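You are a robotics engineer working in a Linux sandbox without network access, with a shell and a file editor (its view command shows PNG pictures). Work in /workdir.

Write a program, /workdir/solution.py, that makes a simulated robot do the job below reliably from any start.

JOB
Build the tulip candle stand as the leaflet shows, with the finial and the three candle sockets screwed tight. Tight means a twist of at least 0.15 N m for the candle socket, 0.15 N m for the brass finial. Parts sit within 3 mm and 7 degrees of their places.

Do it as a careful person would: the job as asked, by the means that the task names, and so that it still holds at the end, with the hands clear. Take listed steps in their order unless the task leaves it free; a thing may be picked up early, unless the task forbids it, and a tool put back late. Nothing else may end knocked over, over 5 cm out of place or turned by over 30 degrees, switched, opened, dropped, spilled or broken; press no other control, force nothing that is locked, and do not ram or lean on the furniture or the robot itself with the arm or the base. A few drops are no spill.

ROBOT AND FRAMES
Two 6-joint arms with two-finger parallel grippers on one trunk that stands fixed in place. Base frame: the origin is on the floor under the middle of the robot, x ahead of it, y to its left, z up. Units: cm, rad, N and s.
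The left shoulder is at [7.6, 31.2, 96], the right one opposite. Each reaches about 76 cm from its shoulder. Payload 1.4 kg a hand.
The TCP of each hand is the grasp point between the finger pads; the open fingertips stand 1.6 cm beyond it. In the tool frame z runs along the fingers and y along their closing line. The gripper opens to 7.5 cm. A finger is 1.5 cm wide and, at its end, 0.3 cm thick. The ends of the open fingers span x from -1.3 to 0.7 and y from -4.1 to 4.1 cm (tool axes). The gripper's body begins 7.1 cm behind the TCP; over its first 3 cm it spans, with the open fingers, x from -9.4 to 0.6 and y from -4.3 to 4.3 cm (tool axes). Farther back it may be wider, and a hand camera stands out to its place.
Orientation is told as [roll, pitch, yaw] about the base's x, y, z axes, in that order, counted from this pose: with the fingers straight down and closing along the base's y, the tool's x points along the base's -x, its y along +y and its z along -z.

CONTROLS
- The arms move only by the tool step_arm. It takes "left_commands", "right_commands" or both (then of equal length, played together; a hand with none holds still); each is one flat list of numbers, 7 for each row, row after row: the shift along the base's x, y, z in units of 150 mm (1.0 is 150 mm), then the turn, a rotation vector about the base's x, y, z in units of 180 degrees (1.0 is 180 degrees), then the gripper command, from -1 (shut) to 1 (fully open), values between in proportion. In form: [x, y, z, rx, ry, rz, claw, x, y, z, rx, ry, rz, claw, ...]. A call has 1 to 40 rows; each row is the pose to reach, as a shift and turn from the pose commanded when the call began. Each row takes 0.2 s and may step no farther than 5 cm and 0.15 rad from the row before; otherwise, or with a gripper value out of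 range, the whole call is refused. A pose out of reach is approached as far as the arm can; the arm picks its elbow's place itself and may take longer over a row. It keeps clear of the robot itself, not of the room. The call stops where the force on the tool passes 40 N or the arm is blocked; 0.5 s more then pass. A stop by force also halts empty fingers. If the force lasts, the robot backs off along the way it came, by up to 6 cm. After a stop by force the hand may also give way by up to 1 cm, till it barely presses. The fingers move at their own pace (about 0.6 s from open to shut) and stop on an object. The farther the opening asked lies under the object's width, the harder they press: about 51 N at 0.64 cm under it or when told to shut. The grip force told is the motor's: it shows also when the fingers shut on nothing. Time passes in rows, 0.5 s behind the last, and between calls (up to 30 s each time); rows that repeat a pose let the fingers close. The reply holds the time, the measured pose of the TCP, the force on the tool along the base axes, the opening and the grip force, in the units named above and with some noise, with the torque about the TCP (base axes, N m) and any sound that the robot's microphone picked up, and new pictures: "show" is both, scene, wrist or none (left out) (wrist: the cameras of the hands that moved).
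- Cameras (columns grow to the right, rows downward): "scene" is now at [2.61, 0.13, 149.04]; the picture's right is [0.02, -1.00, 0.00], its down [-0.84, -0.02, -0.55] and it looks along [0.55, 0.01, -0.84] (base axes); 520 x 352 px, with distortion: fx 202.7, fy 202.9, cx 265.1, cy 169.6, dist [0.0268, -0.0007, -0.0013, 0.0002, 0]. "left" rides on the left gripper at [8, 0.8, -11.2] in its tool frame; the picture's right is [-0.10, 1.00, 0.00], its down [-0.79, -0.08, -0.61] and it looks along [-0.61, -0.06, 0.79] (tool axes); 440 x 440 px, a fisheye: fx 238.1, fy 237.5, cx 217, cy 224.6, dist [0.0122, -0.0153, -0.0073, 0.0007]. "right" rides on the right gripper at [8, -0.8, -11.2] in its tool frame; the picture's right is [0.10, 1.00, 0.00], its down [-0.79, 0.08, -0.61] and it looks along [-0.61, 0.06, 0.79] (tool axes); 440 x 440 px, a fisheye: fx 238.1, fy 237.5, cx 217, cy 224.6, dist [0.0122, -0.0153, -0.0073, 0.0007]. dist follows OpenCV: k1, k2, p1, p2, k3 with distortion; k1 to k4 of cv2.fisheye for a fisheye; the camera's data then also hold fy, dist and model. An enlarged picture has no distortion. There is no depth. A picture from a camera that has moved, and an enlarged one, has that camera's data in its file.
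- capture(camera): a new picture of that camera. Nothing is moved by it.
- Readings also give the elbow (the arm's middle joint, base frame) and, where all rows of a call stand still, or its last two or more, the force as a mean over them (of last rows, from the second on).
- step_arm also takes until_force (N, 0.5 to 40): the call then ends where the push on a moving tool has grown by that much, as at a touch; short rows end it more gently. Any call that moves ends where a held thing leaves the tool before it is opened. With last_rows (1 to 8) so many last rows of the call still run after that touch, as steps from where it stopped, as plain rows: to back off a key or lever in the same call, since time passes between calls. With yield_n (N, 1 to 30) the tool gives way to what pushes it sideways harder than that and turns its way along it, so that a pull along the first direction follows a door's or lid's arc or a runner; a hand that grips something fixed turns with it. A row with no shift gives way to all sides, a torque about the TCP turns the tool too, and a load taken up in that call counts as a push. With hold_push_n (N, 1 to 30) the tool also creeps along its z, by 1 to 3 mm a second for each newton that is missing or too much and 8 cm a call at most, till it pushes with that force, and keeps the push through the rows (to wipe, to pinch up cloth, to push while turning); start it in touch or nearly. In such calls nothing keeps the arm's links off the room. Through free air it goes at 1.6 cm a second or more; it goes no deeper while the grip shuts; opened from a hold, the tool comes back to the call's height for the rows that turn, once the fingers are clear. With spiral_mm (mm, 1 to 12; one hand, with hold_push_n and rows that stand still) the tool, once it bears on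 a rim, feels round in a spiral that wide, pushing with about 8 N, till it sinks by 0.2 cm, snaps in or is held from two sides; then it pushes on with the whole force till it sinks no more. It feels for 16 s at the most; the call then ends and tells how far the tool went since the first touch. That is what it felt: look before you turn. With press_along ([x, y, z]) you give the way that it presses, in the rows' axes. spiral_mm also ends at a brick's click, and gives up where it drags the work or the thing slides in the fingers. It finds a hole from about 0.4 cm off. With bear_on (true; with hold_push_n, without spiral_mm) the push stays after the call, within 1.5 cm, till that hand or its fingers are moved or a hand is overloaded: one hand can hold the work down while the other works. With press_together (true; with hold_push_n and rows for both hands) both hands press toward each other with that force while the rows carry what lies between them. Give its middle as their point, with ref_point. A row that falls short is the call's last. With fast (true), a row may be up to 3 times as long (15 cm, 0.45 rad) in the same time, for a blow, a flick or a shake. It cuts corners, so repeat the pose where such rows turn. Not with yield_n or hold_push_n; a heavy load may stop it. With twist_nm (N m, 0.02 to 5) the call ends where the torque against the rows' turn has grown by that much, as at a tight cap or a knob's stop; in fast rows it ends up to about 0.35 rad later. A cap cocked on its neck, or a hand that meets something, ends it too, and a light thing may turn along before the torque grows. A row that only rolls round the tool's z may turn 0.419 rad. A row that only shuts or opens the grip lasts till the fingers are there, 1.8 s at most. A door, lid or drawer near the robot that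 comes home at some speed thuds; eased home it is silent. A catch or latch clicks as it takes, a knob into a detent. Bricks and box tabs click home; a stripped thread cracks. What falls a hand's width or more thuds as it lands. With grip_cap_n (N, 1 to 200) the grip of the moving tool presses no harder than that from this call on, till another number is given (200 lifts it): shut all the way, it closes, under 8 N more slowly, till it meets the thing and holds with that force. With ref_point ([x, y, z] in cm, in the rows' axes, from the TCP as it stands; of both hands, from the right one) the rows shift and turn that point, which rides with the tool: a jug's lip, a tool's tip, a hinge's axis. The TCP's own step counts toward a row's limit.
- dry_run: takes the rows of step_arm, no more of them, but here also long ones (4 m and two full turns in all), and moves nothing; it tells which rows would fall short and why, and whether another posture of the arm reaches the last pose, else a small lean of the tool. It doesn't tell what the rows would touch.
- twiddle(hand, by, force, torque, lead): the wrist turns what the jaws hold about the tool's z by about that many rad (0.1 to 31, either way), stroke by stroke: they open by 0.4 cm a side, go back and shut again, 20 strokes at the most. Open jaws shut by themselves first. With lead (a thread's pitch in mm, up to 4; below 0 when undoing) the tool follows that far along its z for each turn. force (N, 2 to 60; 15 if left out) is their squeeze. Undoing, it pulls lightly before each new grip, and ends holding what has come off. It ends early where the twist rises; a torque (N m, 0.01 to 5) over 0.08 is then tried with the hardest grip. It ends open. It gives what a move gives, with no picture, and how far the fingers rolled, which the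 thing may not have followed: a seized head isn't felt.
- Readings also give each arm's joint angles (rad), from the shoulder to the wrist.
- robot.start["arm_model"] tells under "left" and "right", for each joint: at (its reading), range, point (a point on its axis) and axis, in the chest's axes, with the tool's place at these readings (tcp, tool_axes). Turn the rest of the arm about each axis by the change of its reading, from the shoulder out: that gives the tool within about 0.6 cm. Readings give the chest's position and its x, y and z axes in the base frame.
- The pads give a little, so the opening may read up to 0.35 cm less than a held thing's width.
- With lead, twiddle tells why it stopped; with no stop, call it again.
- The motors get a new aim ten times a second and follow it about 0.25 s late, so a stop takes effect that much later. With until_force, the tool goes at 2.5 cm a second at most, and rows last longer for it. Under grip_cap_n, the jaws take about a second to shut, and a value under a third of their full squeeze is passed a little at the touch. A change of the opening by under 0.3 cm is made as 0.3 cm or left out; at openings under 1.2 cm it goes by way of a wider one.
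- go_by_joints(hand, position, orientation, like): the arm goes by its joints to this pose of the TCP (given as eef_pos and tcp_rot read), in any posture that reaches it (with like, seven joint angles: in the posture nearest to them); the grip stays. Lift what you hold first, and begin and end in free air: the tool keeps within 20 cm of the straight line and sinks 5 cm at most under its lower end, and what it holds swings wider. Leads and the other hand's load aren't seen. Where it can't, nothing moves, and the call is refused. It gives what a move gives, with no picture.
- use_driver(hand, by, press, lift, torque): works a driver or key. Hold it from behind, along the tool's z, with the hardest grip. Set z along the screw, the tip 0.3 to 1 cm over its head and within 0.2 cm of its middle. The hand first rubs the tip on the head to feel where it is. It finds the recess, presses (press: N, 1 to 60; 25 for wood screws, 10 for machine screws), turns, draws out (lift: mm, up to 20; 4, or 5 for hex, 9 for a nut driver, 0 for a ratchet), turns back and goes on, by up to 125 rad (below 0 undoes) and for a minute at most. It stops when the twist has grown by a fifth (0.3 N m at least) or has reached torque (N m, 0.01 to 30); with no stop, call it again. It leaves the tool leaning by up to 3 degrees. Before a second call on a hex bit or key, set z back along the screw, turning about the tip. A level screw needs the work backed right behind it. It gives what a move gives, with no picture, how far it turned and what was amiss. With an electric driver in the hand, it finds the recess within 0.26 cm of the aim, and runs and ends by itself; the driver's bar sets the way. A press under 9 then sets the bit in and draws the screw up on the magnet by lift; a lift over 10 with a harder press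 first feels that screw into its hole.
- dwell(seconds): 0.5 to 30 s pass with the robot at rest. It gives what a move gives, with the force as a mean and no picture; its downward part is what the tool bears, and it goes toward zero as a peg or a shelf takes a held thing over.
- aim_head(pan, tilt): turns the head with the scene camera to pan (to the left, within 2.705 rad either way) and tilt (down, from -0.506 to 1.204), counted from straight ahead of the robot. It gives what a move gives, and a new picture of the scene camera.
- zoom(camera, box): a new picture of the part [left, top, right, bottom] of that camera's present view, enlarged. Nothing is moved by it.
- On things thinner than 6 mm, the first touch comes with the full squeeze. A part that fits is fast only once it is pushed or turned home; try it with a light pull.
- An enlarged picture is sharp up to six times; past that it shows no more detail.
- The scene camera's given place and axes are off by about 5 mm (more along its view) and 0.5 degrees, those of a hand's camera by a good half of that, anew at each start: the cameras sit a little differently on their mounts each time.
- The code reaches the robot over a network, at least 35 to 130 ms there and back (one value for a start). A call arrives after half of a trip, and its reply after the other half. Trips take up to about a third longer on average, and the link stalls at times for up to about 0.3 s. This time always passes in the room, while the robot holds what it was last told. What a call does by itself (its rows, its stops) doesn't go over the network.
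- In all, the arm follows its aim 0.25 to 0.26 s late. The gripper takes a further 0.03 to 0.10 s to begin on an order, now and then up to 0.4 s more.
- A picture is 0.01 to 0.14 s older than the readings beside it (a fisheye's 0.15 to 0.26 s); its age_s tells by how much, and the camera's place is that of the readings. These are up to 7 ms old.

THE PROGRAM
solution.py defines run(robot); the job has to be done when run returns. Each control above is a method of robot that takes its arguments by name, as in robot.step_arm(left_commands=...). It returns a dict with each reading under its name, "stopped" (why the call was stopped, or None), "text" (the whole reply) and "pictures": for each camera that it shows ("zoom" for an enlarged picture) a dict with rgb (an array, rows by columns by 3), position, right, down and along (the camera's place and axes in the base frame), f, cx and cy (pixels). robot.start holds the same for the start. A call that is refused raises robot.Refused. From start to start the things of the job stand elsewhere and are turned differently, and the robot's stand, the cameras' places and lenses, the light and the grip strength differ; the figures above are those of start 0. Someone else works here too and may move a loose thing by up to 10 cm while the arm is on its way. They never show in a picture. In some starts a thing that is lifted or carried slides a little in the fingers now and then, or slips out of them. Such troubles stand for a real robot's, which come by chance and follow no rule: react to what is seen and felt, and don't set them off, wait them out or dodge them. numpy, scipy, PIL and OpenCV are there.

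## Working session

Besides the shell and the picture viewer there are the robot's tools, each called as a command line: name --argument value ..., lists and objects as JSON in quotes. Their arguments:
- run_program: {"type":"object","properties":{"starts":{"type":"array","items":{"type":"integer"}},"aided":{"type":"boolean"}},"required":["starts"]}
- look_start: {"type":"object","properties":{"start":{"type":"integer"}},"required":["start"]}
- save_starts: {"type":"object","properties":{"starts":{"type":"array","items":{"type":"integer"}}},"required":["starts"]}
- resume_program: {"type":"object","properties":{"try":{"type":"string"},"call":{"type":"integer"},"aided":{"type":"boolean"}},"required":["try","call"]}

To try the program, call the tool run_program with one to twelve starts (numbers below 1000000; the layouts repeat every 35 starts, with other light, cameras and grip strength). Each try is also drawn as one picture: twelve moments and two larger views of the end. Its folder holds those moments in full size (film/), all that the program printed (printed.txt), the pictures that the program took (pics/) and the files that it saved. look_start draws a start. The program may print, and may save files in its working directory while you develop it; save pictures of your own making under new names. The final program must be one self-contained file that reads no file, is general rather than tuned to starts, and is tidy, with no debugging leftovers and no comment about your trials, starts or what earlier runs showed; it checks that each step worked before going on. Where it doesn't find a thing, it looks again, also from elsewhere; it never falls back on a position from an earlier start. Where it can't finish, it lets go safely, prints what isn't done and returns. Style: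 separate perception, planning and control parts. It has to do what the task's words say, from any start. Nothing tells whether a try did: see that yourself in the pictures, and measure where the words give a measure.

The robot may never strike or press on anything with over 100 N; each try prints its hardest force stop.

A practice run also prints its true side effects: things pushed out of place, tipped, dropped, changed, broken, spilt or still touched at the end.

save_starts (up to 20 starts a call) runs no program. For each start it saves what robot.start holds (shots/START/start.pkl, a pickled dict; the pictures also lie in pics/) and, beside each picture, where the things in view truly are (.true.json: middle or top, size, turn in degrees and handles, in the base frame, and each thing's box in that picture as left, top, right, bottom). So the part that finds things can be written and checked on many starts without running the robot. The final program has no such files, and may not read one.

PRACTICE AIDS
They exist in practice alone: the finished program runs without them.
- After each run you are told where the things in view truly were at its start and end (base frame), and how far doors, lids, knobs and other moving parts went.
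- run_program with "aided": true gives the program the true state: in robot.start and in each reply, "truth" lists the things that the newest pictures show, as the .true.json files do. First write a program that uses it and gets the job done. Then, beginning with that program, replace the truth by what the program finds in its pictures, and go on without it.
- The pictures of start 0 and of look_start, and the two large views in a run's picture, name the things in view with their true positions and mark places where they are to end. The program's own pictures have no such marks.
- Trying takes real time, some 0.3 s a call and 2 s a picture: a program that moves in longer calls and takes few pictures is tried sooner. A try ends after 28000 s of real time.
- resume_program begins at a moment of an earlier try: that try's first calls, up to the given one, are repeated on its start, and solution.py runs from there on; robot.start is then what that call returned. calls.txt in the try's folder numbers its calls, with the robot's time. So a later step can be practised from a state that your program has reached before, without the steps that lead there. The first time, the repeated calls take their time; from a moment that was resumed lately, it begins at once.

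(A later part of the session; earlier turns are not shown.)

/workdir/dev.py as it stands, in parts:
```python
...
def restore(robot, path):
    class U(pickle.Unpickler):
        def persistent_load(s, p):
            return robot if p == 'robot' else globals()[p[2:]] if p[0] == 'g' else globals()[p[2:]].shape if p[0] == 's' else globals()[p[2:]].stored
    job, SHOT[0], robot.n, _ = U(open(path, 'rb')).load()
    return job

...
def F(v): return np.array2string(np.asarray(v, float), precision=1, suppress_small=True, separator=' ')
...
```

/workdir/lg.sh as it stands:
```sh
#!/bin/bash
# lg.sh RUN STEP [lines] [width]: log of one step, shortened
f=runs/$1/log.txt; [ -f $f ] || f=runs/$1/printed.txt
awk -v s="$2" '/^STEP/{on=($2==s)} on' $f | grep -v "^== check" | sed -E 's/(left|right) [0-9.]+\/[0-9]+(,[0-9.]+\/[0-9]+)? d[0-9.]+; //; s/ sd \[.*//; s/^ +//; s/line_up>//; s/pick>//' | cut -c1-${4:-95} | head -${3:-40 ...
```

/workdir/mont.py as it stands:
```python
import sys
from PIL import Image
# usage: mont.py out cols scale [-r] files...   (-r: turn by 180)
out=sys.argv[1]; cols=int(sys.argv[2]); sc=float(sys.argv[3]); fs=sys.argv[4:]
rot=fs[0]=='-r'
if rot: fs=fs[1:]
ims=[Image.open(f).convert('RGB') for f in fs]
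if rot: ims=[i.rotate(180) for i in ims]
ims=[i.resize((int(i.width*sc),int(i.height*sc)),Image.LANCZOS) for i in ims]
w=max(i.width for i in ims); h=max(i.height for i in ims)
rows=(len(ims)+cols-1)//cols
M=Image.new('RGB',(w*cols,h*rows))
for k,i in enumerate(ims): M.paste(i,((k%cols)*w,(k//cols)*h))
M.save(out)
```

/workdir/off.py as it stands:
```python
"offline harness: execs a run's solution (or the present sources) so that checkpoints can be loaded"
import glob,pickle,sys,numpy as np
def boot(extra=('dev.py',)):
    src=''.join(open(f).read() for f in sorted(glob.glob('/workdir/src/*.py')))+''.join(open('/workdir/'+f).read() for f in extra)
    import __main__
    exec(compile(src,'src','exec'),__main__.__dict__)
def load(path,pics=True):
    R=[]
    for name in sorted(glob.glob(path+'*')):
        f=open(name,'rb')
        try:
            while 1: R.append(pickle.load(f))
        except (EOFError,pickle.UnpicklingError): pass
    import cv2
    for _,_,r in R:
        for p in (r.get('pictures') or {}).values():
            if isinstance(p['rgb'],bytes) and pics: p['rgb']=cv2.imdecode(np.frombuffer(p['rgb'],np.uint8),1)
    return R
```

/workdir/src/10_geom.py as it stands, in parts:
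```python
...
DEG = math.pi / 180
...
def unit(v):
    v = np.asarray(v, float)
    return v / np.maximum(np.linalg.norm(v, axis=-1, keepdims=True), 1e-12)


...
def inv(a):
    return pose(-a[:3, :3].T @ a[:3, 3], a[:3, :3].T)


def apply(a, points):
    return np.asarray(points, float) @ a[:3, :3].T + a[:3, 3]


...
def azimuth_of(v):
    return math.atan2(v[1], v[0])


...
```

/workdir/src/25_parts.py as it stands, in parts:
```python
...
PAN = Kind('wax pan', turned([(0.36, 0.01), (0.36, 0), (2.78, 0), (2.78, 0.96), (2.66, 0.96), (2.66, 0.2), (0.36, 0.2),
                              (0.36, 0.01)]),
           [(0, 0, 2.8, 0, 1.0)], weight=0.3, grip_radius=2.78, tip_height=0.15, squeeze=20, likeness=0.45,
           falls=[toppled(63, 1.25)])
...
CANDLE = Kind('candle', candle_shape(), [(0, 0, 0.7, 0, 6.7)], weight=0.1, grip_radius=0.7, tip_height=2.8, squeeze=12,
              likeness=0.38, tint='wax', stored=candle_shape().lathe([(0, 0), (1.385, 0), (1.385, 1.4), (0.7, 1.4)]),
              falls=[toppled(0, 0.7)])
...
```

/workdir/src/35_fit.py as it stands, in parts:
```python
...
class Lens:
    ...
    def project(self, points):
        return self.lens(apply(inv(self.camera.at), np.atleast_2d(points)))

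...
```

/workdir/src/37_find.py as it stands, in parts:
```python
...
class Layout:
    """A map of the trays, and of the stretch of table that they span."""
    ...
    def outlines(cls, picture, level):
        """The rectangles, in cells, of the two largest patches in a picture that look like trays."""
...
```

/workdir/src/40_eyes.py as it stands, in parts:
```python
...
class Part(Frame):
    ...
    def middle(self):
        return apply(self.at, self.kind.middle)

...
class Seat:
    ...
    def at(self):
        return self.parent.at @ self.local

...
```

```bash
cd /workdir; grep -h "survey: foot" runs/023_start*/log.txt | cut -c1-200 | head -40; grep -h "missing" runs/023_start*/log.txt | cut -c1-420 | head -12
```

```text
  #1 survey: foot 0.56/574,0.59/571,0.54/552 d1.5; glass 0.00/0,0.00/0,0.73/449 d5.2; glass 0.00/0,0.00/0,0.72/421 d4.9; glass 0.00/0,0.00/0,0.73/449 d6.4; branch 0.64/39,0.58/260,0.00/0 d2.7; branch 
  #127 survey: foot 0.57/340 d1.6; branch 0.52/104 d1.8; branch 0.31/94 d1.8; branch 0.52/99 d1.6; pan 0.62/360 d1.4; pan 0.61/362 d2.2; pan 0.61/366 d2.2; disc 0.71/161 d1.7; finial 0.55/171 d1.7
  #1 survey: foot 0.58/565,0.60/211,0.62/607 d4.5; glass 0.00/0,0.00/0,0.75/433 d8.2; glass 0.00/0,0.00/0,0.73/450 d9.0; glass 0.00/0,0.00/0,0.75/449 d8.8; branch 0.00/0,0.60/259,0.00/0 d3.6; branch 0
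  #125 survey: foot 0.56/377 d1.7; branch 0.57/201 d1.6; branch 0.49/207 d1.6; branch 0.56/194 d1.5; disc 0.59/170 d1.6; finial 0.56/160 d1.4
  #146 survey: foot 0.56/336 d1.8; branch 0.38/95 d1.5; branch 0.50/207 d2.0; branch 0.43/101 d1.8; pan 0.58/363 d1.9; pan 0.65/368 d0.9; disc 0.65/171 d1.7; finial 0.54/159 d1.8
  #1 survey: foot 0.56/572,0.56/520,0.54/541 d4.8; glass 0.00/0,0.00/0,0.72/450 d3.3; glass 0.00/0,0.00/0,0.70/451 d2.0; glass 0.00/0,0.00/0,0.72/445 d0.9; branch 0.57/60,0.59/263,0.00/0 d9.2; branch 
  #4 survey: foot 0.56/578 d67.2
  #120 survey: foot 0.53/519 d1.9; branch 0.53/258 d1.8; branch 0.57/233 d2.0
  #1 survey: foot 0.59/570,0.62/348,0.63/614 d4.7; glass 0.00/0,0.00/0,0.72/450 d7.1; glass 0.00/0,0.00/0,0.73/446 d4.4; glass 0.00/0,0.00/0,0.75/444 d4.0; branch 0.00/0,0.58/258,0.00/0 d6.0; branch 0
  #124 survey: foot 0.59/336 d2.1; branch 0.54/99 d2.1; branch 0.56/67 d2.1; branch 0.33/91 d2.4; pan 0.67/363 d3.1; pan 0.69/335 d1.7; pan 0.61/358 d2.1; disc 0.73/163 d2.2; socket 0.57/203 d2.2; fin
  #1 survey: foot 0.56/576,0.60/467,0.60/550 d12.7; glass 0.00/0,0.00/0,0.75/446 d15.6; glass 0.00/0,0.00/0,0.73/447 d17.5; glass 0.00/0,0.00/0,0.73/444 d16.1; branch 0.00/0,0.58/258,0.00/0 d10.2; bra
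  #101 survey: foot 0.43/392 d1.3; branch 0.14/198 d1.5; branch 0.02/196 d1.6; branch 0.05/197 d1.2; disc 0.71/171 d1.5; finial 0.52/163 d1.6
  #103 survey: foot 0.42/390,0.36/236,0.47/314 d28.1
  #1 survey: foot 0.56/581,0.61/416,0.62/269 d11.4; glass 0.00/0,0.00/0,0.70/417 d11.4; glass 0.00/0,0.00/0,0.72/444 d12.2; glass 0.00/0,0.00/0,0.70/448 d12.9; branch 0.00/0,0.55/263,0.00/0 d12.6; bra
  #12 survey: foot 0.57/580 d2.9
  #16 survey: foot 0.56/577 d2.0
  #81 survey: foot 0.56/418 d2.4; branch 0.55/215 d2.3; branch 0.66/184 d2.3; branch 0.54/209 d2.3; disc 0.72/178 d2.3
  #125 survey: foot 0.55/395 d4.1; branch 0.44/104 d4.2; branch 0.46/74 d4.1; branch 0.51/210 d4.3; pan 0.63/359 d4.2; pan 0.63/356 d3.7; disc 0.66/162 d4.3; finial 0.51/171 d4.3
  #171 survey: foot 0.55/362 d3.1; branch 0.53/65 d3.2; branch 0.59/54 d3.2; branch 0.35/99 d3.0; pan 0.70/337 d3.2; pan 0.74/312 d3.5; disc 0.62/162 d3.2; socket 0.57/163 d3.5; socket 0.61/171 d3.5; 
  #175 survey: foot 0.55/363 d0.2; branch 0.53/65 d0.3; branch 0.61/54 d0.2; branch 0.38/99 d0.3; pan 0.71/337 d0.2; pan 0.75/313 d0.3; disc 0.65/162 d0.3; socket 0.56/163 d0.2; socket 0.62/171 d0.2; 
  #1 survey: foot 0.55/572,0.59/625,0.57/312 d6.2; glass 0.00/0,0.00/0,0.73/451 d10.9; glass 0.00/0,0.00/0,0.72/453 d9.6; glass 0.00/0,0.00/0,0.74/446 d7.8; branch 0.00/0,0.58/259,0.00/0 d8.4; branch 
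  #97 survey: foot 0.56/376 d3.6; branch 0.51/100 d3.7; branch 0.52/211 d3.6; branch 0.60/189 d3.6; pan 0.64/361 d3.9; disc 0.70/166 d3.7; finial 0.55/175 d3.7
  #1 survey: foot 0.58/579,0.60/609,0.66/306 d12.1; glass 0.00/0,0.00/0,0.74/450 d14.9; glass 0.00/0,0.00/0,0.73/448 d13.9; glass 0.00/0,0.00/0,0.71/451 d14.3; branch 0.00/0,0.60/263,0.00/0 d12.3; bra
  #1 survey: foot 0.57/576,0.00/0,0.57/528 d14.9; glass 0.00/0,0.00/0,0.74/446 d16.6; glass 0.00/0,0.00/0,0.71/448 d19.2; glass 0.00/0,0.00/0,0.71/421 d19.8; branch 0.00/0,0.56/261,0.00/0 d11.2; branc
  #126 survey: foot 0.58/504 d3.0; branch 0.50/257 d3.1; branch 0.58/246 d3.1
  #260 survey: foot 0.53/338 d4.4; branch 0.53/71 d4.6; branch 0.35/52 d4.2; branch 0.60/60 d4.6; pan 0.72/321 d4.9; pan 0.65/343 d3.2; pan 0.68/338 d5.2; disc 0.67/164 d4.5; socket 0.64/192 d3.4; soc
  #1 survey: foot 0.56/571,0.58/296,0.59/538 d3.7; glass 0.00/0,0.00/0,0.70/448 d2.0; glass 0.00/0,0.00/0,0.70/450 d2.6; glass 0.00/0,0.00/0,0.73/444 d2.9; branch 0.00/0,0.55/259,0.00/0 d8.7; branch 0
  #122 survey: foot 0.58/506 d3.1; branch 0.54/257 d3.0; branch 0.58/250 d3.1
  #184 survey: foot 0.58/506 d2.1; branch 0.54/257 d2.0; branch 0.58/251 d2.1
  #251 survey: foot 0.57/506 d2.6; branch 0.54/257 d2.6; branch 0.57/251 d2.6
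  #1 survey: foot 0.53/576,0.00/0,0.54/528 d2.3; glass 0.00/0,0.00/0,0.70/450 d10.8; glass 0.00/0,0.00/0,0.69/449 d10.5; glass 0.00/0,0.00/0,0.71/444 d9.5; branch 0.00/0,0.58/262,0.00/0 d9.6; branch 0
  #219 survey: foot 0.53/284 d1.5; glass 0.58/366 d2.0; glass 0.59/403 d1.8; branch 0.48/45 d1.8; branch 0.72/60 d1.6; branch 0.58/65 d1.7; pan 0.67/315 d2.0; pan 0.67/199 d2.1; pan 0.64/222 d1.8; dis
  #222 survey: foot 0.54/283 d0.3; glass 0.59/365 d0.2; glass 0.61/403 d0.3; branch 0.48/45 d0.2; branch 0.72/60 d0.2; branch 0.61/65 d0.2; pan 0.67/316 d0.4; pan 0.67/199 d0.2; pan 0.64/222 d0.3; dis
  #1 survey: foot 0.59/567,0.61/566,0.62/544 d4.8; glass 0.00/0,0.00/0,0.77/454 d1.1; glass 0.00/0,0.00/0,0.73/446 d1.7; glass 0.00/0,0.00/0,0.75/451 d1.3; branch 0.00/0,0.63/263,0.00/0 d9.9; branch 0
  #225 missing: foot 0.61/327 d1.0; glass 0.63/401 d1.5; glass 0.61/391 d0.9; glass 0.65/409 d1.1; branch 0.65/68 d1.1; branch 0.36/46 d1.0; branch 0.59/62 d1.0; pan 0.71/234 d1.1; pan 0.64/212 d1.0; pan 0.66/221 d1.6; disc 0.68/161 d1.0; socket 0.00/4 d1.0; finial 0.60/171 d1.1; candle 0.84/43 d1.1; candle 0.83/54 d1.6; candle 0.86/60 d1.0
  #247 missing: foot 0.58/317 d5.0; glass 0.63/406 d5.2; glass 0.62/361 d4.1; glass 0.64/383 d5.4; branch 0.46/53 d4.8; branch 0.63/57 d5.1; branch 0.72/61 d5.0; pan 0.62/225 d5.2; pan 0.63/202 d4.1; disc 0.69/171 d4.9; socket 0.52/9 d5.4; socket 0.56/24 d4.1; finial 0.48/160 d4.9; candle 0.83/51 d5.2; candle 0.74/63 d5.4; candle 0.82/73 d4.1; pan 0.64/208 d5.4
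  #275 missing: foot 0.55/354 d4.4; glass 0.59/402 d4.3; glass 0.61/429 d4.1; glass 0.58/405 d4.7; branch 0.54/73 d4.4; branch 0.32/48 d4.3; branch 0.57/57 d4.2; pan 0.66/228 d4.7; pan 0.65/215 d4.3; pan 0.69/240 d4.1; disc 0.71/162 d4.3; finial 0.53/170 d4.3; candle 0.83/49 d4.7; candle 0.76/41 d4.0; candle 0.88/61 d4.2
  #207 missing: foot 0.62/310 d3.6; glass 0.61/390 d4.1; glass 0.65/407 d4.0; glass 0.59/405 d2.9; branch 0.62/61 d3.7; branch 0.61/71 d3.5; branch 0.35/42 d3.7; pan 0.67/210 d4.1; pan 0.69/215 d3.0; pan 0.66/232 d4.0; disc 0.70/162 d3.6; socket 0.00/5 d4.1; finial 0.57/171 d3.6; candle 0.81/60 d4.1; candle 0.83/45 d4.0; candle 0.88/59 d3.0
  #241 missing: foot 0.56/359 d4.2; glass 0.62/401 d4.2; glass 0.64/413 d4.3; glass 0.58/400 d4.0; branch 0.54/65 d4.2; branch 0.61/54 d4.3; branch 0.40/57 d4.3; pan 0.68/224 d4.0; pan 0.67/238 d4.4; disc 0.68/160 d4.3; candle 0.83/39 d4.4; candle 0.78/52 d4.0; finial 0.56/171 d4.3; candle 0.87/58 d4.2; pan 0.60/219 d4.2
  #208 missing: foot 0.58/318 d1.1; glass 0.64/385 d0.5; glass 0.61/403 d1.4; glass 0.56/390 d1.0; branch 0.57/63 d0.9; branch 0.26/51 d0.8; branch 0.66/63 d1.1; pan 0.68/205 d0.5; pan 0.68/212 d1.0; disc 0.73/167 d0.8; socket 0.53/15 d0.5; socket 0.00/1 d1.0; finial 0.55/175 d0.8; candle 0.77/48 d1.3; candle 0.77/58 d1.0; candle 0.77/68 d0.5; pan 0.62/227 d1.3
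  #225 missing: foot 0.59/343 d4.0; glass 0.61/392 d4.2; glass 0.62/402 d4.4; glass 0.63/406 d4.2; branch 0.62/69 d4.2; branch 0.63/58 d4.1; branch 0.39/51 d4.2; pan 0.68/232 d4.2; pan 0.61/214 d4.3; pan 0.68/221 d4.4; disc 0.71/162 d4.2; finial 0.55/172 d4.2; candle 0.78/43 d4.3; candle 0.85/56 d4.3; candle 0.82/53 d4.5
  #309 missing: foot 0.57/315 d3.0; glass 0.62/406 d3.2; glass 0.61/408 d3.2; glass 0.62/392 d3.2; branch 0.61/73 d3.2; branch 0.40/45 d3.1; branch 0.68/60 d3.1; pan 0.68/233 d3.2; pan 0.63/212 d3.2; pan 0.65/220 d3.3; disc 0.69/162 d3.2; socket 0.00/4 d3.2; finial 0.46/171 d3.2; candle 0.79/45 d3.3; candle 0.81/57 d3.3; candle 0.86/58 d3.2
  #400 missing: foot 0.57/309 d4.5; glass 0.62/407 d4.9; glass 0.63/386 d5.0; glass 0.55/407 d3.5; branch 0.28/43 d4.6; branch 0.64/62 d4.6; branch 0.56/66 d4.4; pan 0.66/204 d5.0; pan 0.66/228 d5.0; pan 0.66/213 d3.5; disc 0.69/164 d4.5; socket 0.44/15 d5.0; socket 0.00/2 d3.5; finial 0.50/174 d4.5; candle 0.81/49 d5.0; candle 0.77/58 d3.5; candle 0.76/67 d5.0
  #233 missing: foot 0.55/282 d1.9; glass 0.61/391 d1.3; glass 0.59/364 d2.1; glass 0.63/401 d2.1; branch 0.50/45 d1.9; branch 0.73/60 d1.9; branch 0.59/63 d1.8; pan 0.67/213 d1.3; pan 0.66/199 d2.1; pan 0.64/222 d2.1; disc 0.70/169 d1.9; socket 0.49/27 d2.1; finial 0.47/173 d1.9; candle 0.25/56 d1.3; candle 0.77/77 d2.1; candle 0.84/53 d2.1
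  #214 missing: foot 0.54/301 d2.4; glass 0.65/405 d3.2; glass 0.71/406 d2.3; glass 0.62/389 d3.0; branch 0.50/44 d2.8; branch 0.71/60 d2.6; branch 0.66/64 d2.8; pan 0.64/212 d3.1; pan 0.68/221 d3.2; pan 0.69/233 d2.4; disc 0.69/138 d2.8; socket 0.00/5 d3.1; finial 0.56/172 d2.9; candle 0.85/60 d3.1; candle 0.84/45 d2.4; candle 0.85/54 d3.3
```

```bash
cd /workdir; ls runs/023_start77 | grep -v "^f[0-9]" ; python - <<'E'
import json,glob
t=json.load(open(glob.glob('shots/7/pics/*scene.true.json')[0]))
print(type(t))
for x in (t if isinstance(t,list) else t.get('things',t)): print({k:v for k,v in x.items() if k!='box'})
E
cat dry.py; cat a28.py | head -40
```

```text
calls.txt
ck_branch1.pkl
ck_branch2.pkl
ck_branch3.pkl
ck_disc1.pkl
ck_finial1.pkl
ck_pan1.pkl
ck_pan2.pkl
ck_pan3.pkl
film
film.png
log.txt
pics
printed.txt
rec.pkl
rec.pkl.00208
rec.pkl.00559
solution.py
<class 'dict'>
{'name': 'candle stand foot', 'centre': [41.4, -2.8, 81.9], 'size': [13.6, 13.8, 15.8], 'yaw': -90.0, 'tilt': 0, 'foot_top_z': [74.0, 89.8]}
{'name': 'wax pan', 'centre': [26.8, -30.3, 75.1], 'size': [5.7, 5.7, 1.0], 'yaw': -86.0, 'tilt': 0, 'foot_top_z': [74.6, 75.6]}
{'name': 'short candle', 'centre': [26.9, 23.6, 77.7], 'size': [1.4, 1.4, 6.2], 'yaw': -85.0, 'tilt': 0, 'foot_top_z': [74.6, 80.8]}
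{'name': 'red tulip glass', 'centre': [27.4, -39.6, 79.1], 'size': [5.7, 5.7, 9.0], 'yaw': -86.0, 'tilt': 0, 'foot_top_z': [74.6, 83.6]}
{'name': 'brass branch', 'centre': [43.3, 34.0, 77.0], 'size': [8.1, 1.8, 4.8], 'yaw': -85.0, 'tilt': 0, 'foot_top_z': [74.6, 79.4]}
{'name': 'brass branch', 'centre': [34.7, 33.3, 77.0], 'size': [8.1, 1.8, 4.8], 'yaw': -85.0, 'tilt': 0, 'foot_top_z': [74.6, 79.4]}
{'name': 'wax pan', 'centre': [35.4, -29.7, 75.1], 'size': [5.7, 5.7, 1.0], 'yaw': -86.0, 'tilt': 0, 'foot_top_z': [74.6, 75.6]}
{'name': 'short candle', 'centre': [35.5, 24.3, 77.7], 'size': [1.4, 1.4, 6.2], 'yaw': -85.0, 'tilt': 0, 'foot_top_z': [74.6, 80.8]}
{'name': 'red tulip glass', 'centre': [44.5, -38.5, 79.1], 'size': [5.7, 5.7, 9.0], 'yaw': -86.0, 'tilt': 0, 'foot_top_z': [74.6, 83.6]}
{'name': 'red tulip glass', 'centre': [36.0, -39.0, 79.1], 'size': [5.7, 5.7, 9.0], 'yaw': -86.0, 'tilt': 0, 'foot_top_z': [74.6, 83.6]}
{'name': 'wax pan', 'centre': [43.9, -29.2, 75.1], 'size': [5.7, 5.7, 1.0], 'yaw': -86.0, 'tilt': 0, 'foot_top_z': [74.6, 75.6]}
{'name': 'short candle', 'centre': [44.0, 25.0, 77.7], 'size': [1.4, 1.4, 6.2], 'yaw': -85.0, 'tilt': 0, 'foot_top_z': [74.6, 80.8]}
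{'name': 'brass branch', 'centre': [26.2, 32.6, 77.0], 'size': [8.1, 1.8, 4.8], 'yaw': -85.0, 'tilt': 0, 'foot_top_z': [74.6, 79.4]}
{'name': 'locking disc', 'centre': [39.0, 18.1, 75.1], 'size': [5.2, 5.2, 1.1], 'yaw': -85.0, 'tilt': 0, 'foot_top_z': [74.6, 75.7]}
{'name': 'candle socket', 'centre': [26.3, -22.6, 75.9], 'size': [2.9, 2.9, 2.7], 'yaw': -86.0, 'tilt': 0, 'foot_top_z': [74.6, 77.3]}
{'name': 'candle socket', 'centre': [34.9, -22.1, 75.9], 'size': [2.9, 2.9, 2.7], 'yaw': -86.0, 'tilt': 0, 'foot_top_z': [74.6, 77.3]}
"kinematic dry run of the whole job on recorded surveys: dry.py DX RUN..."
from off import *; boot(())
import os,time,traceback
def head(path,n=8):
    f=open(path,'rb'); R=[pickle.load(f) for _ in range(n)]
    for _,_,r in R:
        for p in (r.get('pictures') or {}).values():
            if isinstance(p['rgb'],bytes): p['rgb']=cv2.imdecode(np.frombuffer(p['rgb'],np.uint8),1)
    return R
class Fake:
    Refused=ValueError
    def __init__(s,R,z): s.R=R; s.start=R[0][2]; s.z=z
    def go_by_joints(s,**k): return s.R[1 if k['hand']=='left' else 2][2]
    def aim_head(s,**k): return s.R[3][2]
    def zoom(s,**k): return s.R[s.z.pop(0)][2]
class NoFit:
    def support(s,*a): return 1
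    def undo(s): pass
    def retry(s,*a): pass
    def promising(s,*a): pass
J=[None]; LOW=[]
def follow(arm,track,*a,**k):
    plan=J[0].plan; others=[plan.posture(plan.other(arm))]
    fr=min(plan.posture(arm,j).freedom(others) for j in track[::2]+track[-1:])
    if fr<0: LOW.append('%s:%.1f'%('>'.join(f.name for f in traceback.extract_stack()[-4:-1]),fr))
    arm.joints=arm.aim=track[-1]; arm.cached=(None,None); arm.force=arm.torque=np.zeros(3); ROWS[0]+=len(track)
ROWS=[0]
def grip(arm,opening,squeeze=None): arm.opening=arm.width=min(opening,7.5)
def clasp(h,arm,kind,sq): arm.opening=0; arm.width=2*kind.grip_radius-0.08
def feed(h,arm,seat,az): arm.move(holding_at(arm.held,seat,0,az))
def screw(h,arm,seat):
    _,tilt,first,angle=h.plan.choose_stroke(arm,seat)
    if tilt is None: raise Trouble('no room to turn')
    NOTE.append('%s t%d a%d'%(arm.side[0],tilt/DEG+.5,angle/DEG+.5))
    h.swing(arm,seat,first,tilt); h.turn(arm,seat,angle); h.swing(arm,seat,first-angle/2,max(tilt,20*DEG))
NOTE=[]
dx=float(sys.argv[1]); saved={c:dict(c.__dict__) for c in (Eyes,Arm,Hands,Planner)}
for run in sys.argv[2:]:
    for c,d in saved.items():
        for k,v in d.items():
            if callable(v) or isinstance(v,staticmethod): setattr(c,k,v)
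    R=head('/workdir/runs/014_start%s/rec.pkl'%run); job=J[0]=Job(Fake(R,[5,4,6])); eyes=job.eyes; t=time.time(); LOW.clear(); NOTE.clear(); ROWS[0]=0
    job.look_round()
    for th in [t for r in R for t in r[2].get('truth',[])]:
        c=np.array(th['centre']); p=next((p for p in eyes.lost if p.kind.name.split()[-1]==th['name'].split()[-1] and p.kind.round),None)
        if p and min(np.linalg.norm(q.at[:2,3]-c[:2]) for q in eyes.parts)>3:
            p.put(eyes.table,pose((c[0],c[1],0.6)),np.zeros(6)); eyes.lost.remove(p); eyes.parts.append(p)
    print(run,'lost',[p.kind for p in eyes.lost],'nearest x %.1f'%(dx+min(p.at[0,3] for p in eyes.loose)),'%.0f s'%(time.time()-t))
    for p in eyes.parts: p.nominal[0,3]+=dx
    eyes.layout.CORNER=eyes.layout.CORNER+(dx,0); eyes.layout.trays=[t+(dx,0) for t in eyes.layout.trays]
    Arm.follow=follow; Arm.grip=grip; Arm.settle=lambda a,g,*k: a.move(g); Arm.slacken=lambda a,g: a.move(g)
    Hands.clasp=clasp; Hands.feed=Hands.lower=feed; Hands.screw=screw
    for n in 'whole zoom check_round remember survey search_with map_trays'.split(): setattr(Eyes,n,lambda *a,**k:None)
    Eyes.fit=Eyes.look=lambda *a,**k:NoFit(); Eyes.missing=lambda s:[]
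    def wrapw(*a,_w=Planner.way_to_watch):
        v=_w(*a)
        if v is None: NOTE.append('NOWATCH')
        return v
    Planner.way_to_watch=wrapw
    def wrapf(s,parts,seat=None,_w=Planner.choose_fetch):
        v=_w(s,parts,seat)
        if v is None or abs(v[2]/DEG-30)>1: NOTE.append('%s:%s'%(parts and parts[0].kind,v and '%s%d'%(v[0].side[0],v[2]/DEG+.5)))
        return v
    Planner.choose_fetch=wrapf
    def wrapr(s,arm,goal,_w=Planner.route):
        try: return _w(s,arm,goal)
        except Trouble:
            np.set_printoptions(precision=1,suppress=True); oth=[s.posture(s.other(arm))]; room=s.obstacles([arm.held],floor=1.5)
            print('   route fail','>'.join(f.name for f in traceback.extract_stack()[-5:-1]),arm.side,arm.held,'other',s.other(arm).at[:3,3])
            for j in np.linspace(arm.joints,arm.solve(goal),7):
                P=s.posture(arm,j); print('      ',P.at[:3,3],np.array(attitude(P.at))/DEG,'room %.2f self %.1f other %.1f clear %.1f'%(arm.chain.room(j),P.freedom([]),P.freedom(oth),room.clearance(P.balls)),'hand-inner %.1f'%apart(P.hand,P.inner),np.round(j,2).tolist())
            raise
    Planner.route=wrapr
    job.look_round=lambda:None; job.ATTEMPTS=2
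    for a in job.arms: follow(a,[a.chain.inverse(job.plan.rest_pose(a))])
    try: job.build()
    except Trouble as e: print('GAVE UP',e)
    job.finish(); print('   %.0f s rows %d'%(time.time()-t,ROWS[0]),NOTE,LOW,flush=True)
import sys,off,numpy as np
off.boot(('dev.py',))
np.set_printoptions(precision=3)
def reading(r,side): return pose(r[side+'_eef_pos'],Rotation.from_euler('xyz',r[side+'_tcp_rot']).as_matrix()@FINGERS_DOWN)
for run in sys.argv[1:]:
    R=off.load('runs/%s/rec.pkl'%run,False)
    for side in ('left','right'):
        out=[(reading(R[0][2],side),camera_pose(R[0][2]['pictures'][side]),0)]; last=None
        for i,(n,kw,r) in enumerate(R[1:],1):
            if r.get(side+'_eef_pos'): last=r; moved=side+'_commands' in kw
            if kw.get('camera')==side and last:
                out.append((reading(last,side),camera_pose(list(r['pictures'].values())[0]),moved))
        A=np.vstack([np.c_[np.eye(3),t[:3,:3]] for t,c,m in out]); y=np.concatenate([c[:3,3]-t[:3,3] for t,c,m in out])
        x=np.linalg.lstsq(A,y,rcond=None)[0]; res=(y-A@x).reshape(-1,3)*10; m=np.array([o[2] for o in out])>0
        rv=np.array([rotvec((inv(t)@c)[:3,:3]@(inv(out[0][0])@out[0][1])[:3,:3].T) for t,c,_ in out])/DEG
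        print(run,side,'base mm',x[:3]*10,'tool',x[3:],'res moved',res[m].std(0),'idle',res[~m].std(0),'start',res[0])
        # rotation: base-side and tool-side small turns
        A=np.vstack([np.c_[t[:3,:3].T,np.eye(3)] for t,c,m in out]); x=np.linalg.lstsq(A,rv.ravel(),rcond=None)[0]; print('     turn',x,(rv.ravel()-A@x).reshape(-1,3).std(0))
print([ (R[i][2]['chest position'],R[i][2]['chest axes'][0]) for i in (0,5,100,101,300) if 'chest position' in R[i][2]])
```

```bash
cd /workdir; cat > a29.py <<'E'
"tray map vs parts: distance from each part (in the tray's axes) to the mapped edges"
import sys,off,numpy as np
off.boot(('dev.py',))
class Rb: pass
for run in sys.argv[1:]:
    rb=Rb(); job=restore(rb,'runs/%s/ck_branch1.pkl'%run); e=job.eyes
    outl=Layout.outlines(e.overview,e.level)
    for box in sorted(outl,key=lambda b:-b[0][0]):
        c=Layout.CORNER+Layout.CELL*cv2.boxPoints(box)[:,::-1]
        mid=c.mean(0); ps=[p for p in e.loose if np.linalg.norm(p.middle[:2]-mid)<22]
        row=sorted([p.middle[:2] for p in ps if p.kind in (PAN,CANDLE)],key=lambda v:v[0]); 
        if len(row)<3: continue
        u=unit(row[-1]-row[0]); v=np.array([-u[1],u[0]]); o=row[1]
        q=np.c_[(c-o)@u,(c-o)@v]; xs=np.sort(q[:,0]); ys=np.sort(q[:,1])
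        print(run,'L' if mid[1]>0 else 'R','yaw %.0f'%(azimuth_of(u)/DEG),'x',F(xs),'y',F(ys),'row',F([(r-o)@u for r in row]), 'mid', F(o))
E
python a29.py 023_start{70,71,72,75,77,80,81,84,86,87,88,89} | sort -k2,2; ./lg.sh 023_start77 pan3 30 150
```

```text
023_start70 L yaw -2 x [-11.9 -11.8  19.   19.1] y [-10.3 -10.2  16.4  16.5] row [-8.6  0.   8.6] mid [45.5 26.5]
023_start71 L yaw 0 x [-11.8 -11.7  18.7  18.8] y [-10.4 -10.3  16.1  16.2] row [-8.7  0.   8.7] mid [39.8 20.3]
023_start72 L yaw 1 x [-12.2 -11.9  18.8  19.1] y [-10.3  -9.9  16.2  16.6] row [-8.7  0.   8.7] mid [49.1 23.1]
023_start75 L yaw 9 x [-11.8 -11.8  19.1  19.1] y [-10.5 -10.5  16.5  16.5] row [-8.6  0.   8.6] mid [46.9 29.9]
023_start77 L yaw 3 x [-11.8 -11.8  19.1  19.1] y [-10.4 -10.4  16.5  16.5] row [-8.7  0.   8.7] mid [36.2 23.8]
023_start80 L yaw -0 x [-11.4 -11.2  18.6  18.8] y [-10.   -9.8  16.5  16.7] row [-8.6  0.   8.7] mid [49.3 36.4]
023_start81 L yaw -4 x [-12.  -12.   19.   19.1] y [-10.4 -10.3  16.6  16.7] row [-8.7  0.   8.7] mid [41.2 23.5]
023_start84 L yaw 3 x [-11.7 -11.6  19.1  19.2] y [-10.3 -10.2  16.3  16.4] row [-8.6  0.   8.6] mid [47.2 26.4]
023_start86 L yaw 3 x [-12.  -11.9  19.   19.1] y [-10.6 -10.4  16.4  16.6] row [-8.7  0.   8.7] mid [44.7 32.3]
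023_start87 L yaw -1 x [-11.9 -11.4  18.6  19.1] y [-10.5  -9.9  16.   16.6] row [-8.7  0.   8.7] mid [40.1 26.3]
023_start88 L yaw 7 x [-11.8 -11.8  19.1  19.1] y [-10.3 -10.3  16.4  16.5] row [-8.7  0.   8.7] mid [42.3 26.3]
023_start89 L yaw 4 x [-12.  -12.   19.2  19.2] y [-10.4 -10.3  16.6  16.6] row [-8.6  0.   8.7] mid [46.3 22.3]
023_start70 R yaw -3 x [-12.2 -11.8  18.8  19.1] y [-14.3 -14.   12.3  12.7] row [-8.7  0.   8.7] mid [ 46.9 -24.3]
023_start71 R yaw -0 x [-11.7 -11.7  19.3  19.3] y [-14.5 -14.5  12.5  12.5] row [-8.7  0.   8.7] mid [ 39.7 -36.5]
023_start72 R yaw 0 x [-12. -12.  19.  19.] y [-14.2 -14.2  12.3  12.3] row [-8.7  0.   8.7] mid [ 48.  -26.3]
023_start75 R yaw -3 x [-12.1 -11.9  18.9  19.1] y [-14.5 -14.2  12.4  12.6] row [-8.7  0.   8.7] mid [ 45.8 -25. ]
023_start77 R yaw 2 x [-12.  -11.8  19.2  19.3] y [-14.5 -14.3  12.5  12.7] row [-8.7  0.   8.7] mid [ 35.  -30.7]
023_start80 R yaw -1 x [-11.8 -11.5  18.7  19. ] y [-14.4 -14.1  12.1  12.4] row [-8.7  0.   8.7] mid [ 48.1 -23.3]
023_start81 R yaw 4 x [-12.1 -12.   19.2  19.3] y [-14.6 -14.5  12.5  12.6] row [-8.7  0.   8.7] mid [ 41.9 -32.6]
023_start84 R yaw -2 x [-12.  -11.9  18.8  18.9] y [-14.2 -14.1  12.4  12.5] row [-8.7  0.   8.7] mid [ 45.  -30.7]
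023_start86 R yaw -3 x [-12.3 -12.2  19.1  19.2] y [-14.6 -14.4  12.4  12.6] row [-8.7  0.   8.7] mid [ 47.6 -24.4]
023_start87 R yaw 1 x [-12.1 -11.7  18.8  19.2] y [-14.2 -13.7  12.4  12.9] row [-8.7  0.   8.7] mid [ 41.8 -30.3]
023_start88 R yaw 2 x [-11.9 -11.9  19.1  19.2] y [-14.1 -14.   12.4  12.5] row [-8.7  0.   8.7] mid [ 42.3 -31.1]
023_start89 R yaw -1 x [-12.2 -12.   19.   19.2] y [-14.6 -14.4  12.5  12.7] row [-8.7  0.   8.7] mid [ 47.2 -32.7]
STEP pan3 clock 1500 [ 26.2 -12.4  88.2]
adopt wax pan [ 60.5 -16.2  75.2] lean 26 yaw 0 score 0.53
#161 need>search_with: pan 0.22/296 d7.5
#162 examine>examine: right 0.88/170 d0.0
#163 examine>examine: pan 0.09/368,0.06/371 d0.0
examined wax pan REJECTED [ 61.1 -16.1  75.7] lean 27 yaw 0 ([36.8, -1.6, 88.6], 0, -81.0)
adopt wax pan [44.6 13.5 75.2] lean 26 yaw 0 score 0.77
#164 need>search_with: pan 0.46/234 d0.2
#165 examine>examine: candle 0.47/183 d3.4; candle 0.44/175 d3.3
#166 examine>examine: pan 0.03/372,0.02/375 d0.0
examined wax pan REJECTED [49.2 12.7 75.7] lean 26 yaw 0 ([36.8, -1.6, 88.6], 0, -81.0)
adopt wax pan [ 62.9 -15.9  75.2] lean 26 yaw 0 score 0.52
#167 need>search_with: pan 0.21/326 d4.5
#168 examine>examine: right 0.88/172 d0.0
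#169 examine>examine: pan 0.13/365,0.08/371 d0.0
examined wax pan REJECTED [ 62.3 -15.7  75.7] lean 27 yaw 0 ([36.8, -1.6, 88.6], 0, -81.0)
adopt wax pan [ 62.9 -12.9  75.2] lean 26 yaw 0 score 0.50
#170 need>search_with: pan 0.42/376 d5.9
#171 examine>examine: right 0.77/172 d0.0
#172 examine>examine: pan 0.43/374,0.41/378 d0.0
examined wax pan OK [ 63.4 -13.8  73.9] lean 21 yaw 0 ([36.8, -1.6, 88.6], 0, -81.0)
Trouble: no arm can take a wax pan to its place
#173 survey: branch 0.42/94 d1.1; branch 0.52/101 d1.0; branch 0.62/201 d1.2; pan 0.62/361 d0.8; disc 0.69/170 d1.1; finial 0.54/164 d1.1; foot 0.62/3
#174 survey: glass 0.00/0,0.00/0,0.73/448 d0.1; glass 0.00/0,0.00/0,0.74/443 d0.0; socket 0.65/207,0.00/0,0.64/207 d0.0; socket 0.65/211,0.00/0,0.66/2
survey lost [] foot [28.4 -4.4 74.1]
Trouble: no arm can take a wax pan to its place
#175 survey: branch 0.41/93 d0.1; branch 0.51/101 d0.1; branch 0.62/201 d0.1; pan 0.62/361 d0.1; disc 0.70/170 d0.1; finial 0.54/163 d0.1; foot 0.62/3
#176 survey: glass 0.00/0,0.00/0,0.74/448 d0.0; glass 0.00/0,0.00/0,0.74/443 d0.0; socket 0.65/207,0.00/0,0.64/207 d0.0; socket 0.65/211,0.00/0,0.66/2
survey lost [] foot [28.4 -4.4 74.1]
Trouble: no arm can take a wax pan to its place
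```

```bash
cd /workdir; for s in pan1 pan2; do ./lg.sh 023_start77 $s 60 130 | grep -E "choose_fetch|Trouble|approach|STEP|stopped|short" | head -24; done; for s in pan1 pan2 pan3; do ./lg.sh 023_start71 $s 60 130 | grep -E "choose_fetch|Trouble|approach|STEP|stopped|short" | head -14; done
```

```text
STEP pan1 clock 934 [35.2  0.4 88.1]
choose_fetch right at [ 26.  -31.1  74.5] tilt 30 az -59
#99 approach>check_round: glass 0.68/340 d0.9; glass 0.64/444 d0.7; pan 0.61/369 d1.2; pan 0.61/372 d1.6; socket 0.66/177 d1.6; so
#100 approach: glass 0.76/116 d0.8; pan 0.55/333 d0.5; pan 0.59/367 d0.6; socket 0.68/123 d0.3
Trouble: the fingers met something on their way to the wax pan
choose_fetch right at [ 34.8 -30.7  74.5] tilt 30 az 0
#104 approach>check_round: glass 0.69/214 d3.4; glass 0.62/223 d3.3; glass 0.67/446 d3.3; pan 0.58/368 d3.3; pan 0.56/371 d3.3; pa
#105 approach: glass 0.69/91 d0.9; pan 0.55/361 d0.9; pan 0.48/366 d0.6; pan 0.46/143 d0.8
#106 approach: pan 0.54/362 d1.1
Trouble: the foot is not where it was
choose_fetch right at [ 43.5 -30.4  74.5] tilt 30 az 0
#112 approach>check_round: glass 0.71/444 d2.7; glass 0.70/193 d3.0; pan 0.61/371 d2.3; pan 0.62/165 d1.5; socket 0.67/107 d2.3; s
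#113 approach: glass 0.73/86 d0.5; pan 0.46/367 d0.6; pan 0.39/131 d0.5; socket 0.63/134 d0.7
#114 approach: pan 0.55/362 d0.4
Trouble: there is no good place for the wax pan
Trouble: the wax pan has slipped
choose_fetch right at [ 34.5 -31.1  74.6] tilt 30 az 0
#126 approach>check_round: glass 0.62/215 d4.5; glass 0.66/445 d4.0; pan 0.57/372 d4.2; pan 0.56/221 d3.7; socket 0.64/179 d4.5; s
#127 approach: glass 0.67/92 d1.0; pan 0.50/367 d1.2; pan 0.45/153 d0.5; socket 0.69/111 d0.6
#128 approach: pan 0.54/361 d0.2
STEP pan2 clock 1278 [22.7  1.5 88.1]
choose_fetch left at [ 26.1 -31.1  74.5] tilt 40 az -90
#135 approach>check_round: glass 0.61/223 d6.6; pan 0.59/367 d6.6; socket 0.69/90 d6.4; socket 0.65/183 d6.6; glass 0.58/439 d6.0
#136 approach: pan 0.55/364 d2.0; socket 0.48/159 d0.6; glass 0.82/195 d0.5
Trouble: the fingers met something on their way to the wax pan
choose_fetch right at [ 26.1 -31.1  74.5] tilt 25 az 70
#139 approach>check_round: glass 0.63/221 d7.3; pan 0.58/312 d7.0; socket 0.57/170 d7.7; socket 0.58/172 d7.1; glass 0.54/223 d7.1
#140 approach: pan 0.53/258 d1.3; socket 0.59/164 d0.4; glass 0.54/141 d0.5
Trouble: the fingers met something on their way to the wax pan
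choose_fetch right at [ 26.  -31.   74.5] tilt 30 az -59
#143 approach>check_round: glass 0.62/448 d4.5; pan 0.62/371 d4.3; socket 0.67/175 d5.3; socket 0.64/202 d4.8; glass 0.61/344 d3.8
#144 approach: pan 0.59/367 d1.3; socket 0.70/126 d0.7; glass 0.75/109 d0.2
#145 approach: pan 0.57/362 d0.7
[call 574 fell short]
[call 575 fell short]
[call 576 fell short]
[call 577 fell short]
[call 579 fell short]
Trouble: the right arm fell short
[call 581 fell short]
[call 582 fell short]
Trouble: the right arm fell short
choose_fetch right at [ 32.4 -31.2  74.5] tilt 30 az -20
#151 approach>check_round: glass 0.69/341 d3.1; glass 0.66/338 d2.5; socket 0.65/179 d2.9; socket 0.62/162 d2.4; socket 0.64/168 d
STEP pan1 clock 1054 [41.  -3.9 88.2]
choose_fetch right at [ 30.7 -36.5  74.7] tilt 30 az -90
#123 approach>check_round: glass 0.61/444 d2.4; glass 0.65/321 d2.0; pan 0.59/372 d2.6; pan 0.66/369 d2.2; socket 0.63/195 d2.5; s
#124 approach: glass 0.79/187 d1.5; pan 0.55/367 d1.8; pan 0.57/207 d1.5; socket 0.66/160 d1.5
Trouble: the fingers met something on their way to the wax pan
choose_fetch right at [ 30.9 -36.5  74.7] tilt 30 az -40
#127 approach>check_round: glass 0.61/355 d3.0; glass 0.58/447 d3.3; pan 0.59/373 d2.9; pan 0.62/367 d3.0; socket 0.66/171 d3.0; s
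#128 approach: glass 0.72/130 d1.4; pan 0.58/367 d1.7; pan 0.56/316 d1.1; socket 0.60/81 d1.2
#129 approach: pan 0.55/361 d0.8
STEP pan2 clock 1150 [27.8  1.6 88.2]
choose_fetch right at [ 39.7 -36.4  74.6] tilt 30 az -10
#136 approach>check_round: glass 0.69/226 d4.4; glass 0.68/445 d4.5; glass 0.67/291 d4.8; pan 0.59/368 d4.4; pan 0.59/371 d3.8; so
#137 approach: glass 0.75/82 d0.6; pan 0.62/361 d0.6; pan 0.52/368 d0.4; socket 0.68/97 d0.3
#138 approach: pan 0.52/363 d0.7
STEP pan3 clock 1223 [ 29.6 -12.8  88.2]
choose_fetch right at [ 48.3 -36.5  74.7] tilt 30 az -10
#144 approach>check_round: glass 0.68/217 d6.0; glass 0.73/442 d6.2; pan 0.59/372 d6.6; socket 0.63/186 d7.1; socket 0.57/76 d6.8
#145 approach: glass 0.80/91 d1.3; pan 0.05/368 d1.2; socket 0.74/105 d1.0
Trouble: the wax pan is not where it was
choose_fetch right at [ 54.4 -38.5  74.7] tilt 30 az -29
#151 approach>check_round: glass 0.80/14 d4.3; glass 0.72/449 d4.2; socket 0.66/92 d4.8; pan 0.59/371 d4.4
#152 approach: glass 0.72/76 d2.0; pan 0.57/368 d2.0
#153 approach: pan 0.54/362 d0.7
```

```bash
cd /workdir; python mont.py v/m.png 3 1.0 runs/023_start77/f099.jpg runs/023_start77/f100.jpg runs/023_start77/f105.jpg runs/023_start71/f123.jpg runs/023_start71/f128.jpg runs/023_start71/f129.jpg
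```

```text
(no output)
```

View /workdir/v/m.png

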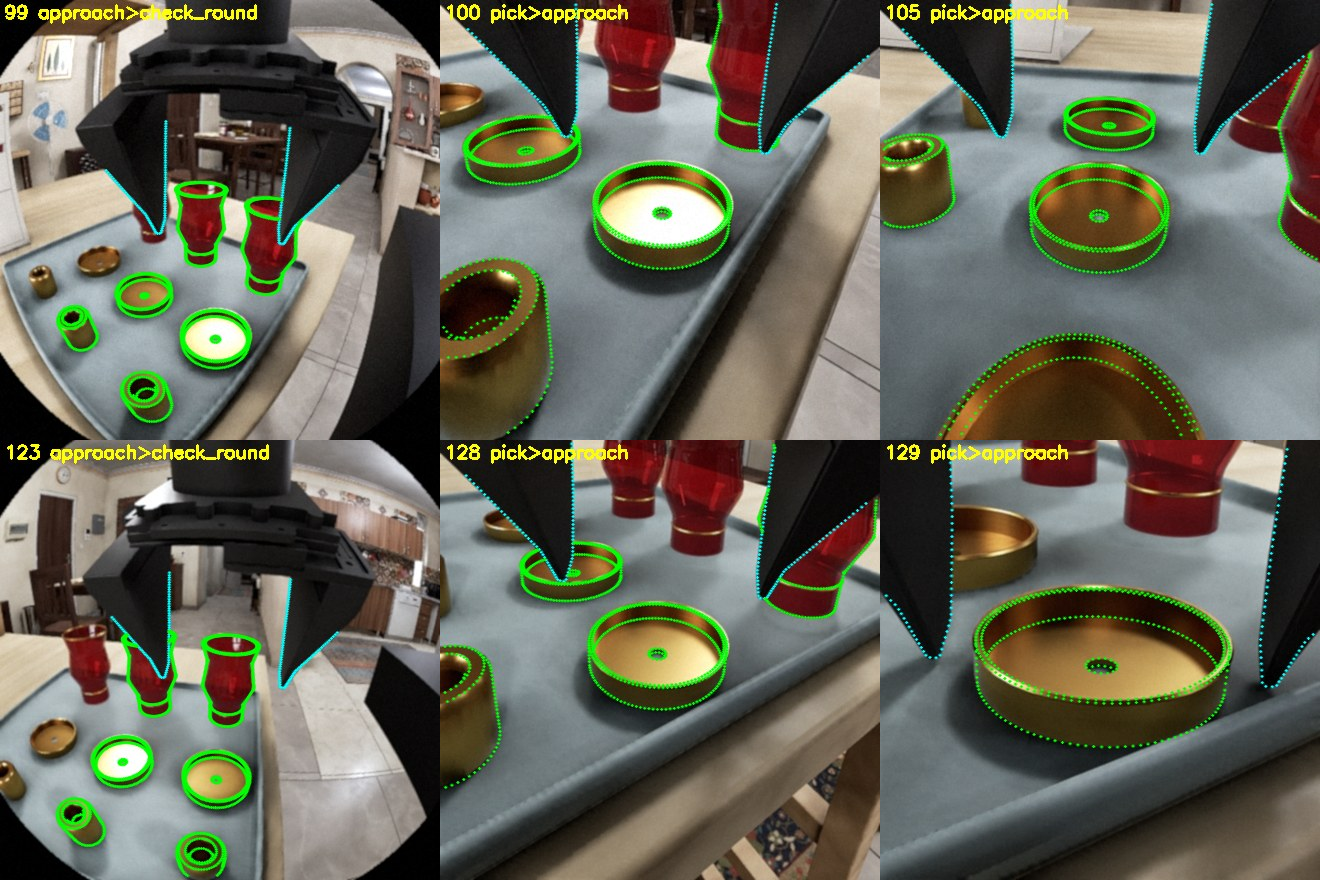

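```bash
cd /workdir; cat > h_rim.py <<'E'
_ov=overlay
def overlay(fit,pic,scale=1.0):
    im=np.ascontiguousarray(pic.rgb.copy()); e=job.eyes
    for box in Layout.outlines(e.overview,e.level):
        c=Layout.CORNER+Layout.CELL*cv2.boxPoints(box)[:,::-1]; mid=c.mean(0); u=unit(c[1]-c[0]); v=unit(c[2]-c[1])
        hu,hv=np.linalg.norm(c[1]-c[0])/2,np.linalg.norm(c[2]-c[1])/2
        for inset,z,col in ((0,1.7,(255,255,0)),(-0.7,1.7,(255,0,0)),(0,0.6,(0,255,0))):
            t=np.linspace(-1,1,60)[:,None]
            pts=np.vstack([mid+s*(hu-inset)*u+t*(hv-inset)*v for s in (1,-1)]+[mid+s*(hv-inset)*v+t*(hu-inset)*u for s in (1,-1)])
            P=np.c_[pts,np.full(len(pts),e.level+z)]; ok=apply(inv(pic.camera.at),P)[:,2]>1
            for p in pic.project(P[ok]):
                if np.abs(p).max()<2000: cv2.circle(im,tuple(int(round(16*x)) for x in p),20,col,-1,cv2.LINE_AA,4)
    return im[::-1,::-1] if pic.camera.at[2,1]>0 else im
E
python replay.py 023_start77 pan1 5 h_rim.py | cut -c1-150; mkdir -p v/a; cp v/rp/f099.jpg v/rp/f100.jpg v/a/; python replay.py 023_start71 pan1 5 h_rim.py | cut -c1-150; python mont.py v/m.png 2 1.5 v/a/f099.jpg v/a/f100.jpg v/rp/f123.jpg v/rp/f124.jpg
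```

```text
== checkpoint pan1 at call 403
STEP pan1 clock 0 [35.2  0.4 88.1]
    choose_fetch right at [ 26.  -31.1  74.5] tilt 30 az -59
  #99 approach>check_round: right 0.58/172 d0.1; glass 0.68/340 d1.0; glass 0.64/444 d0.8; pan 0.61/369 d0.7; pan 0.61/372 d1.2; socket 0.66/177 d0.8;
  #100 pick>approach: right 0.70/149 d0.1; glass 0.76/116 d1.0; pan 0.55/333 d0.5; pan 0.59/367 d0.7; socket 0.68/124 d0.5
Trouble: the fingers met something on their way to the wax pan
done 2.824712038040161
== checkpoint pan1 at call 512
STEP pan1 clock 0 [41.  -3.9 88.2]
    choose_fetch right at [ 30.7 -36.5  74.7] tilt 30 az -90
  #123 approach>check_round: right 0.69/168 d0.1; glass 0.61/444 d1.6; glass 0.65/321 d1.6; pan 0.59/372 d1.6; pan 0.66/370 d1.7; socket 0.62/195 d2.0
  #124 pick>approach: right 0.72/149 d0.0; glass 0.79/187 d1.3; pan 0.55/367 d1.5; pan 0.57/207 d1.3; socket 0.66/160 d1.3
Trouble: the fingers met something on their way to the wax pan
done 2.653658866882324
```

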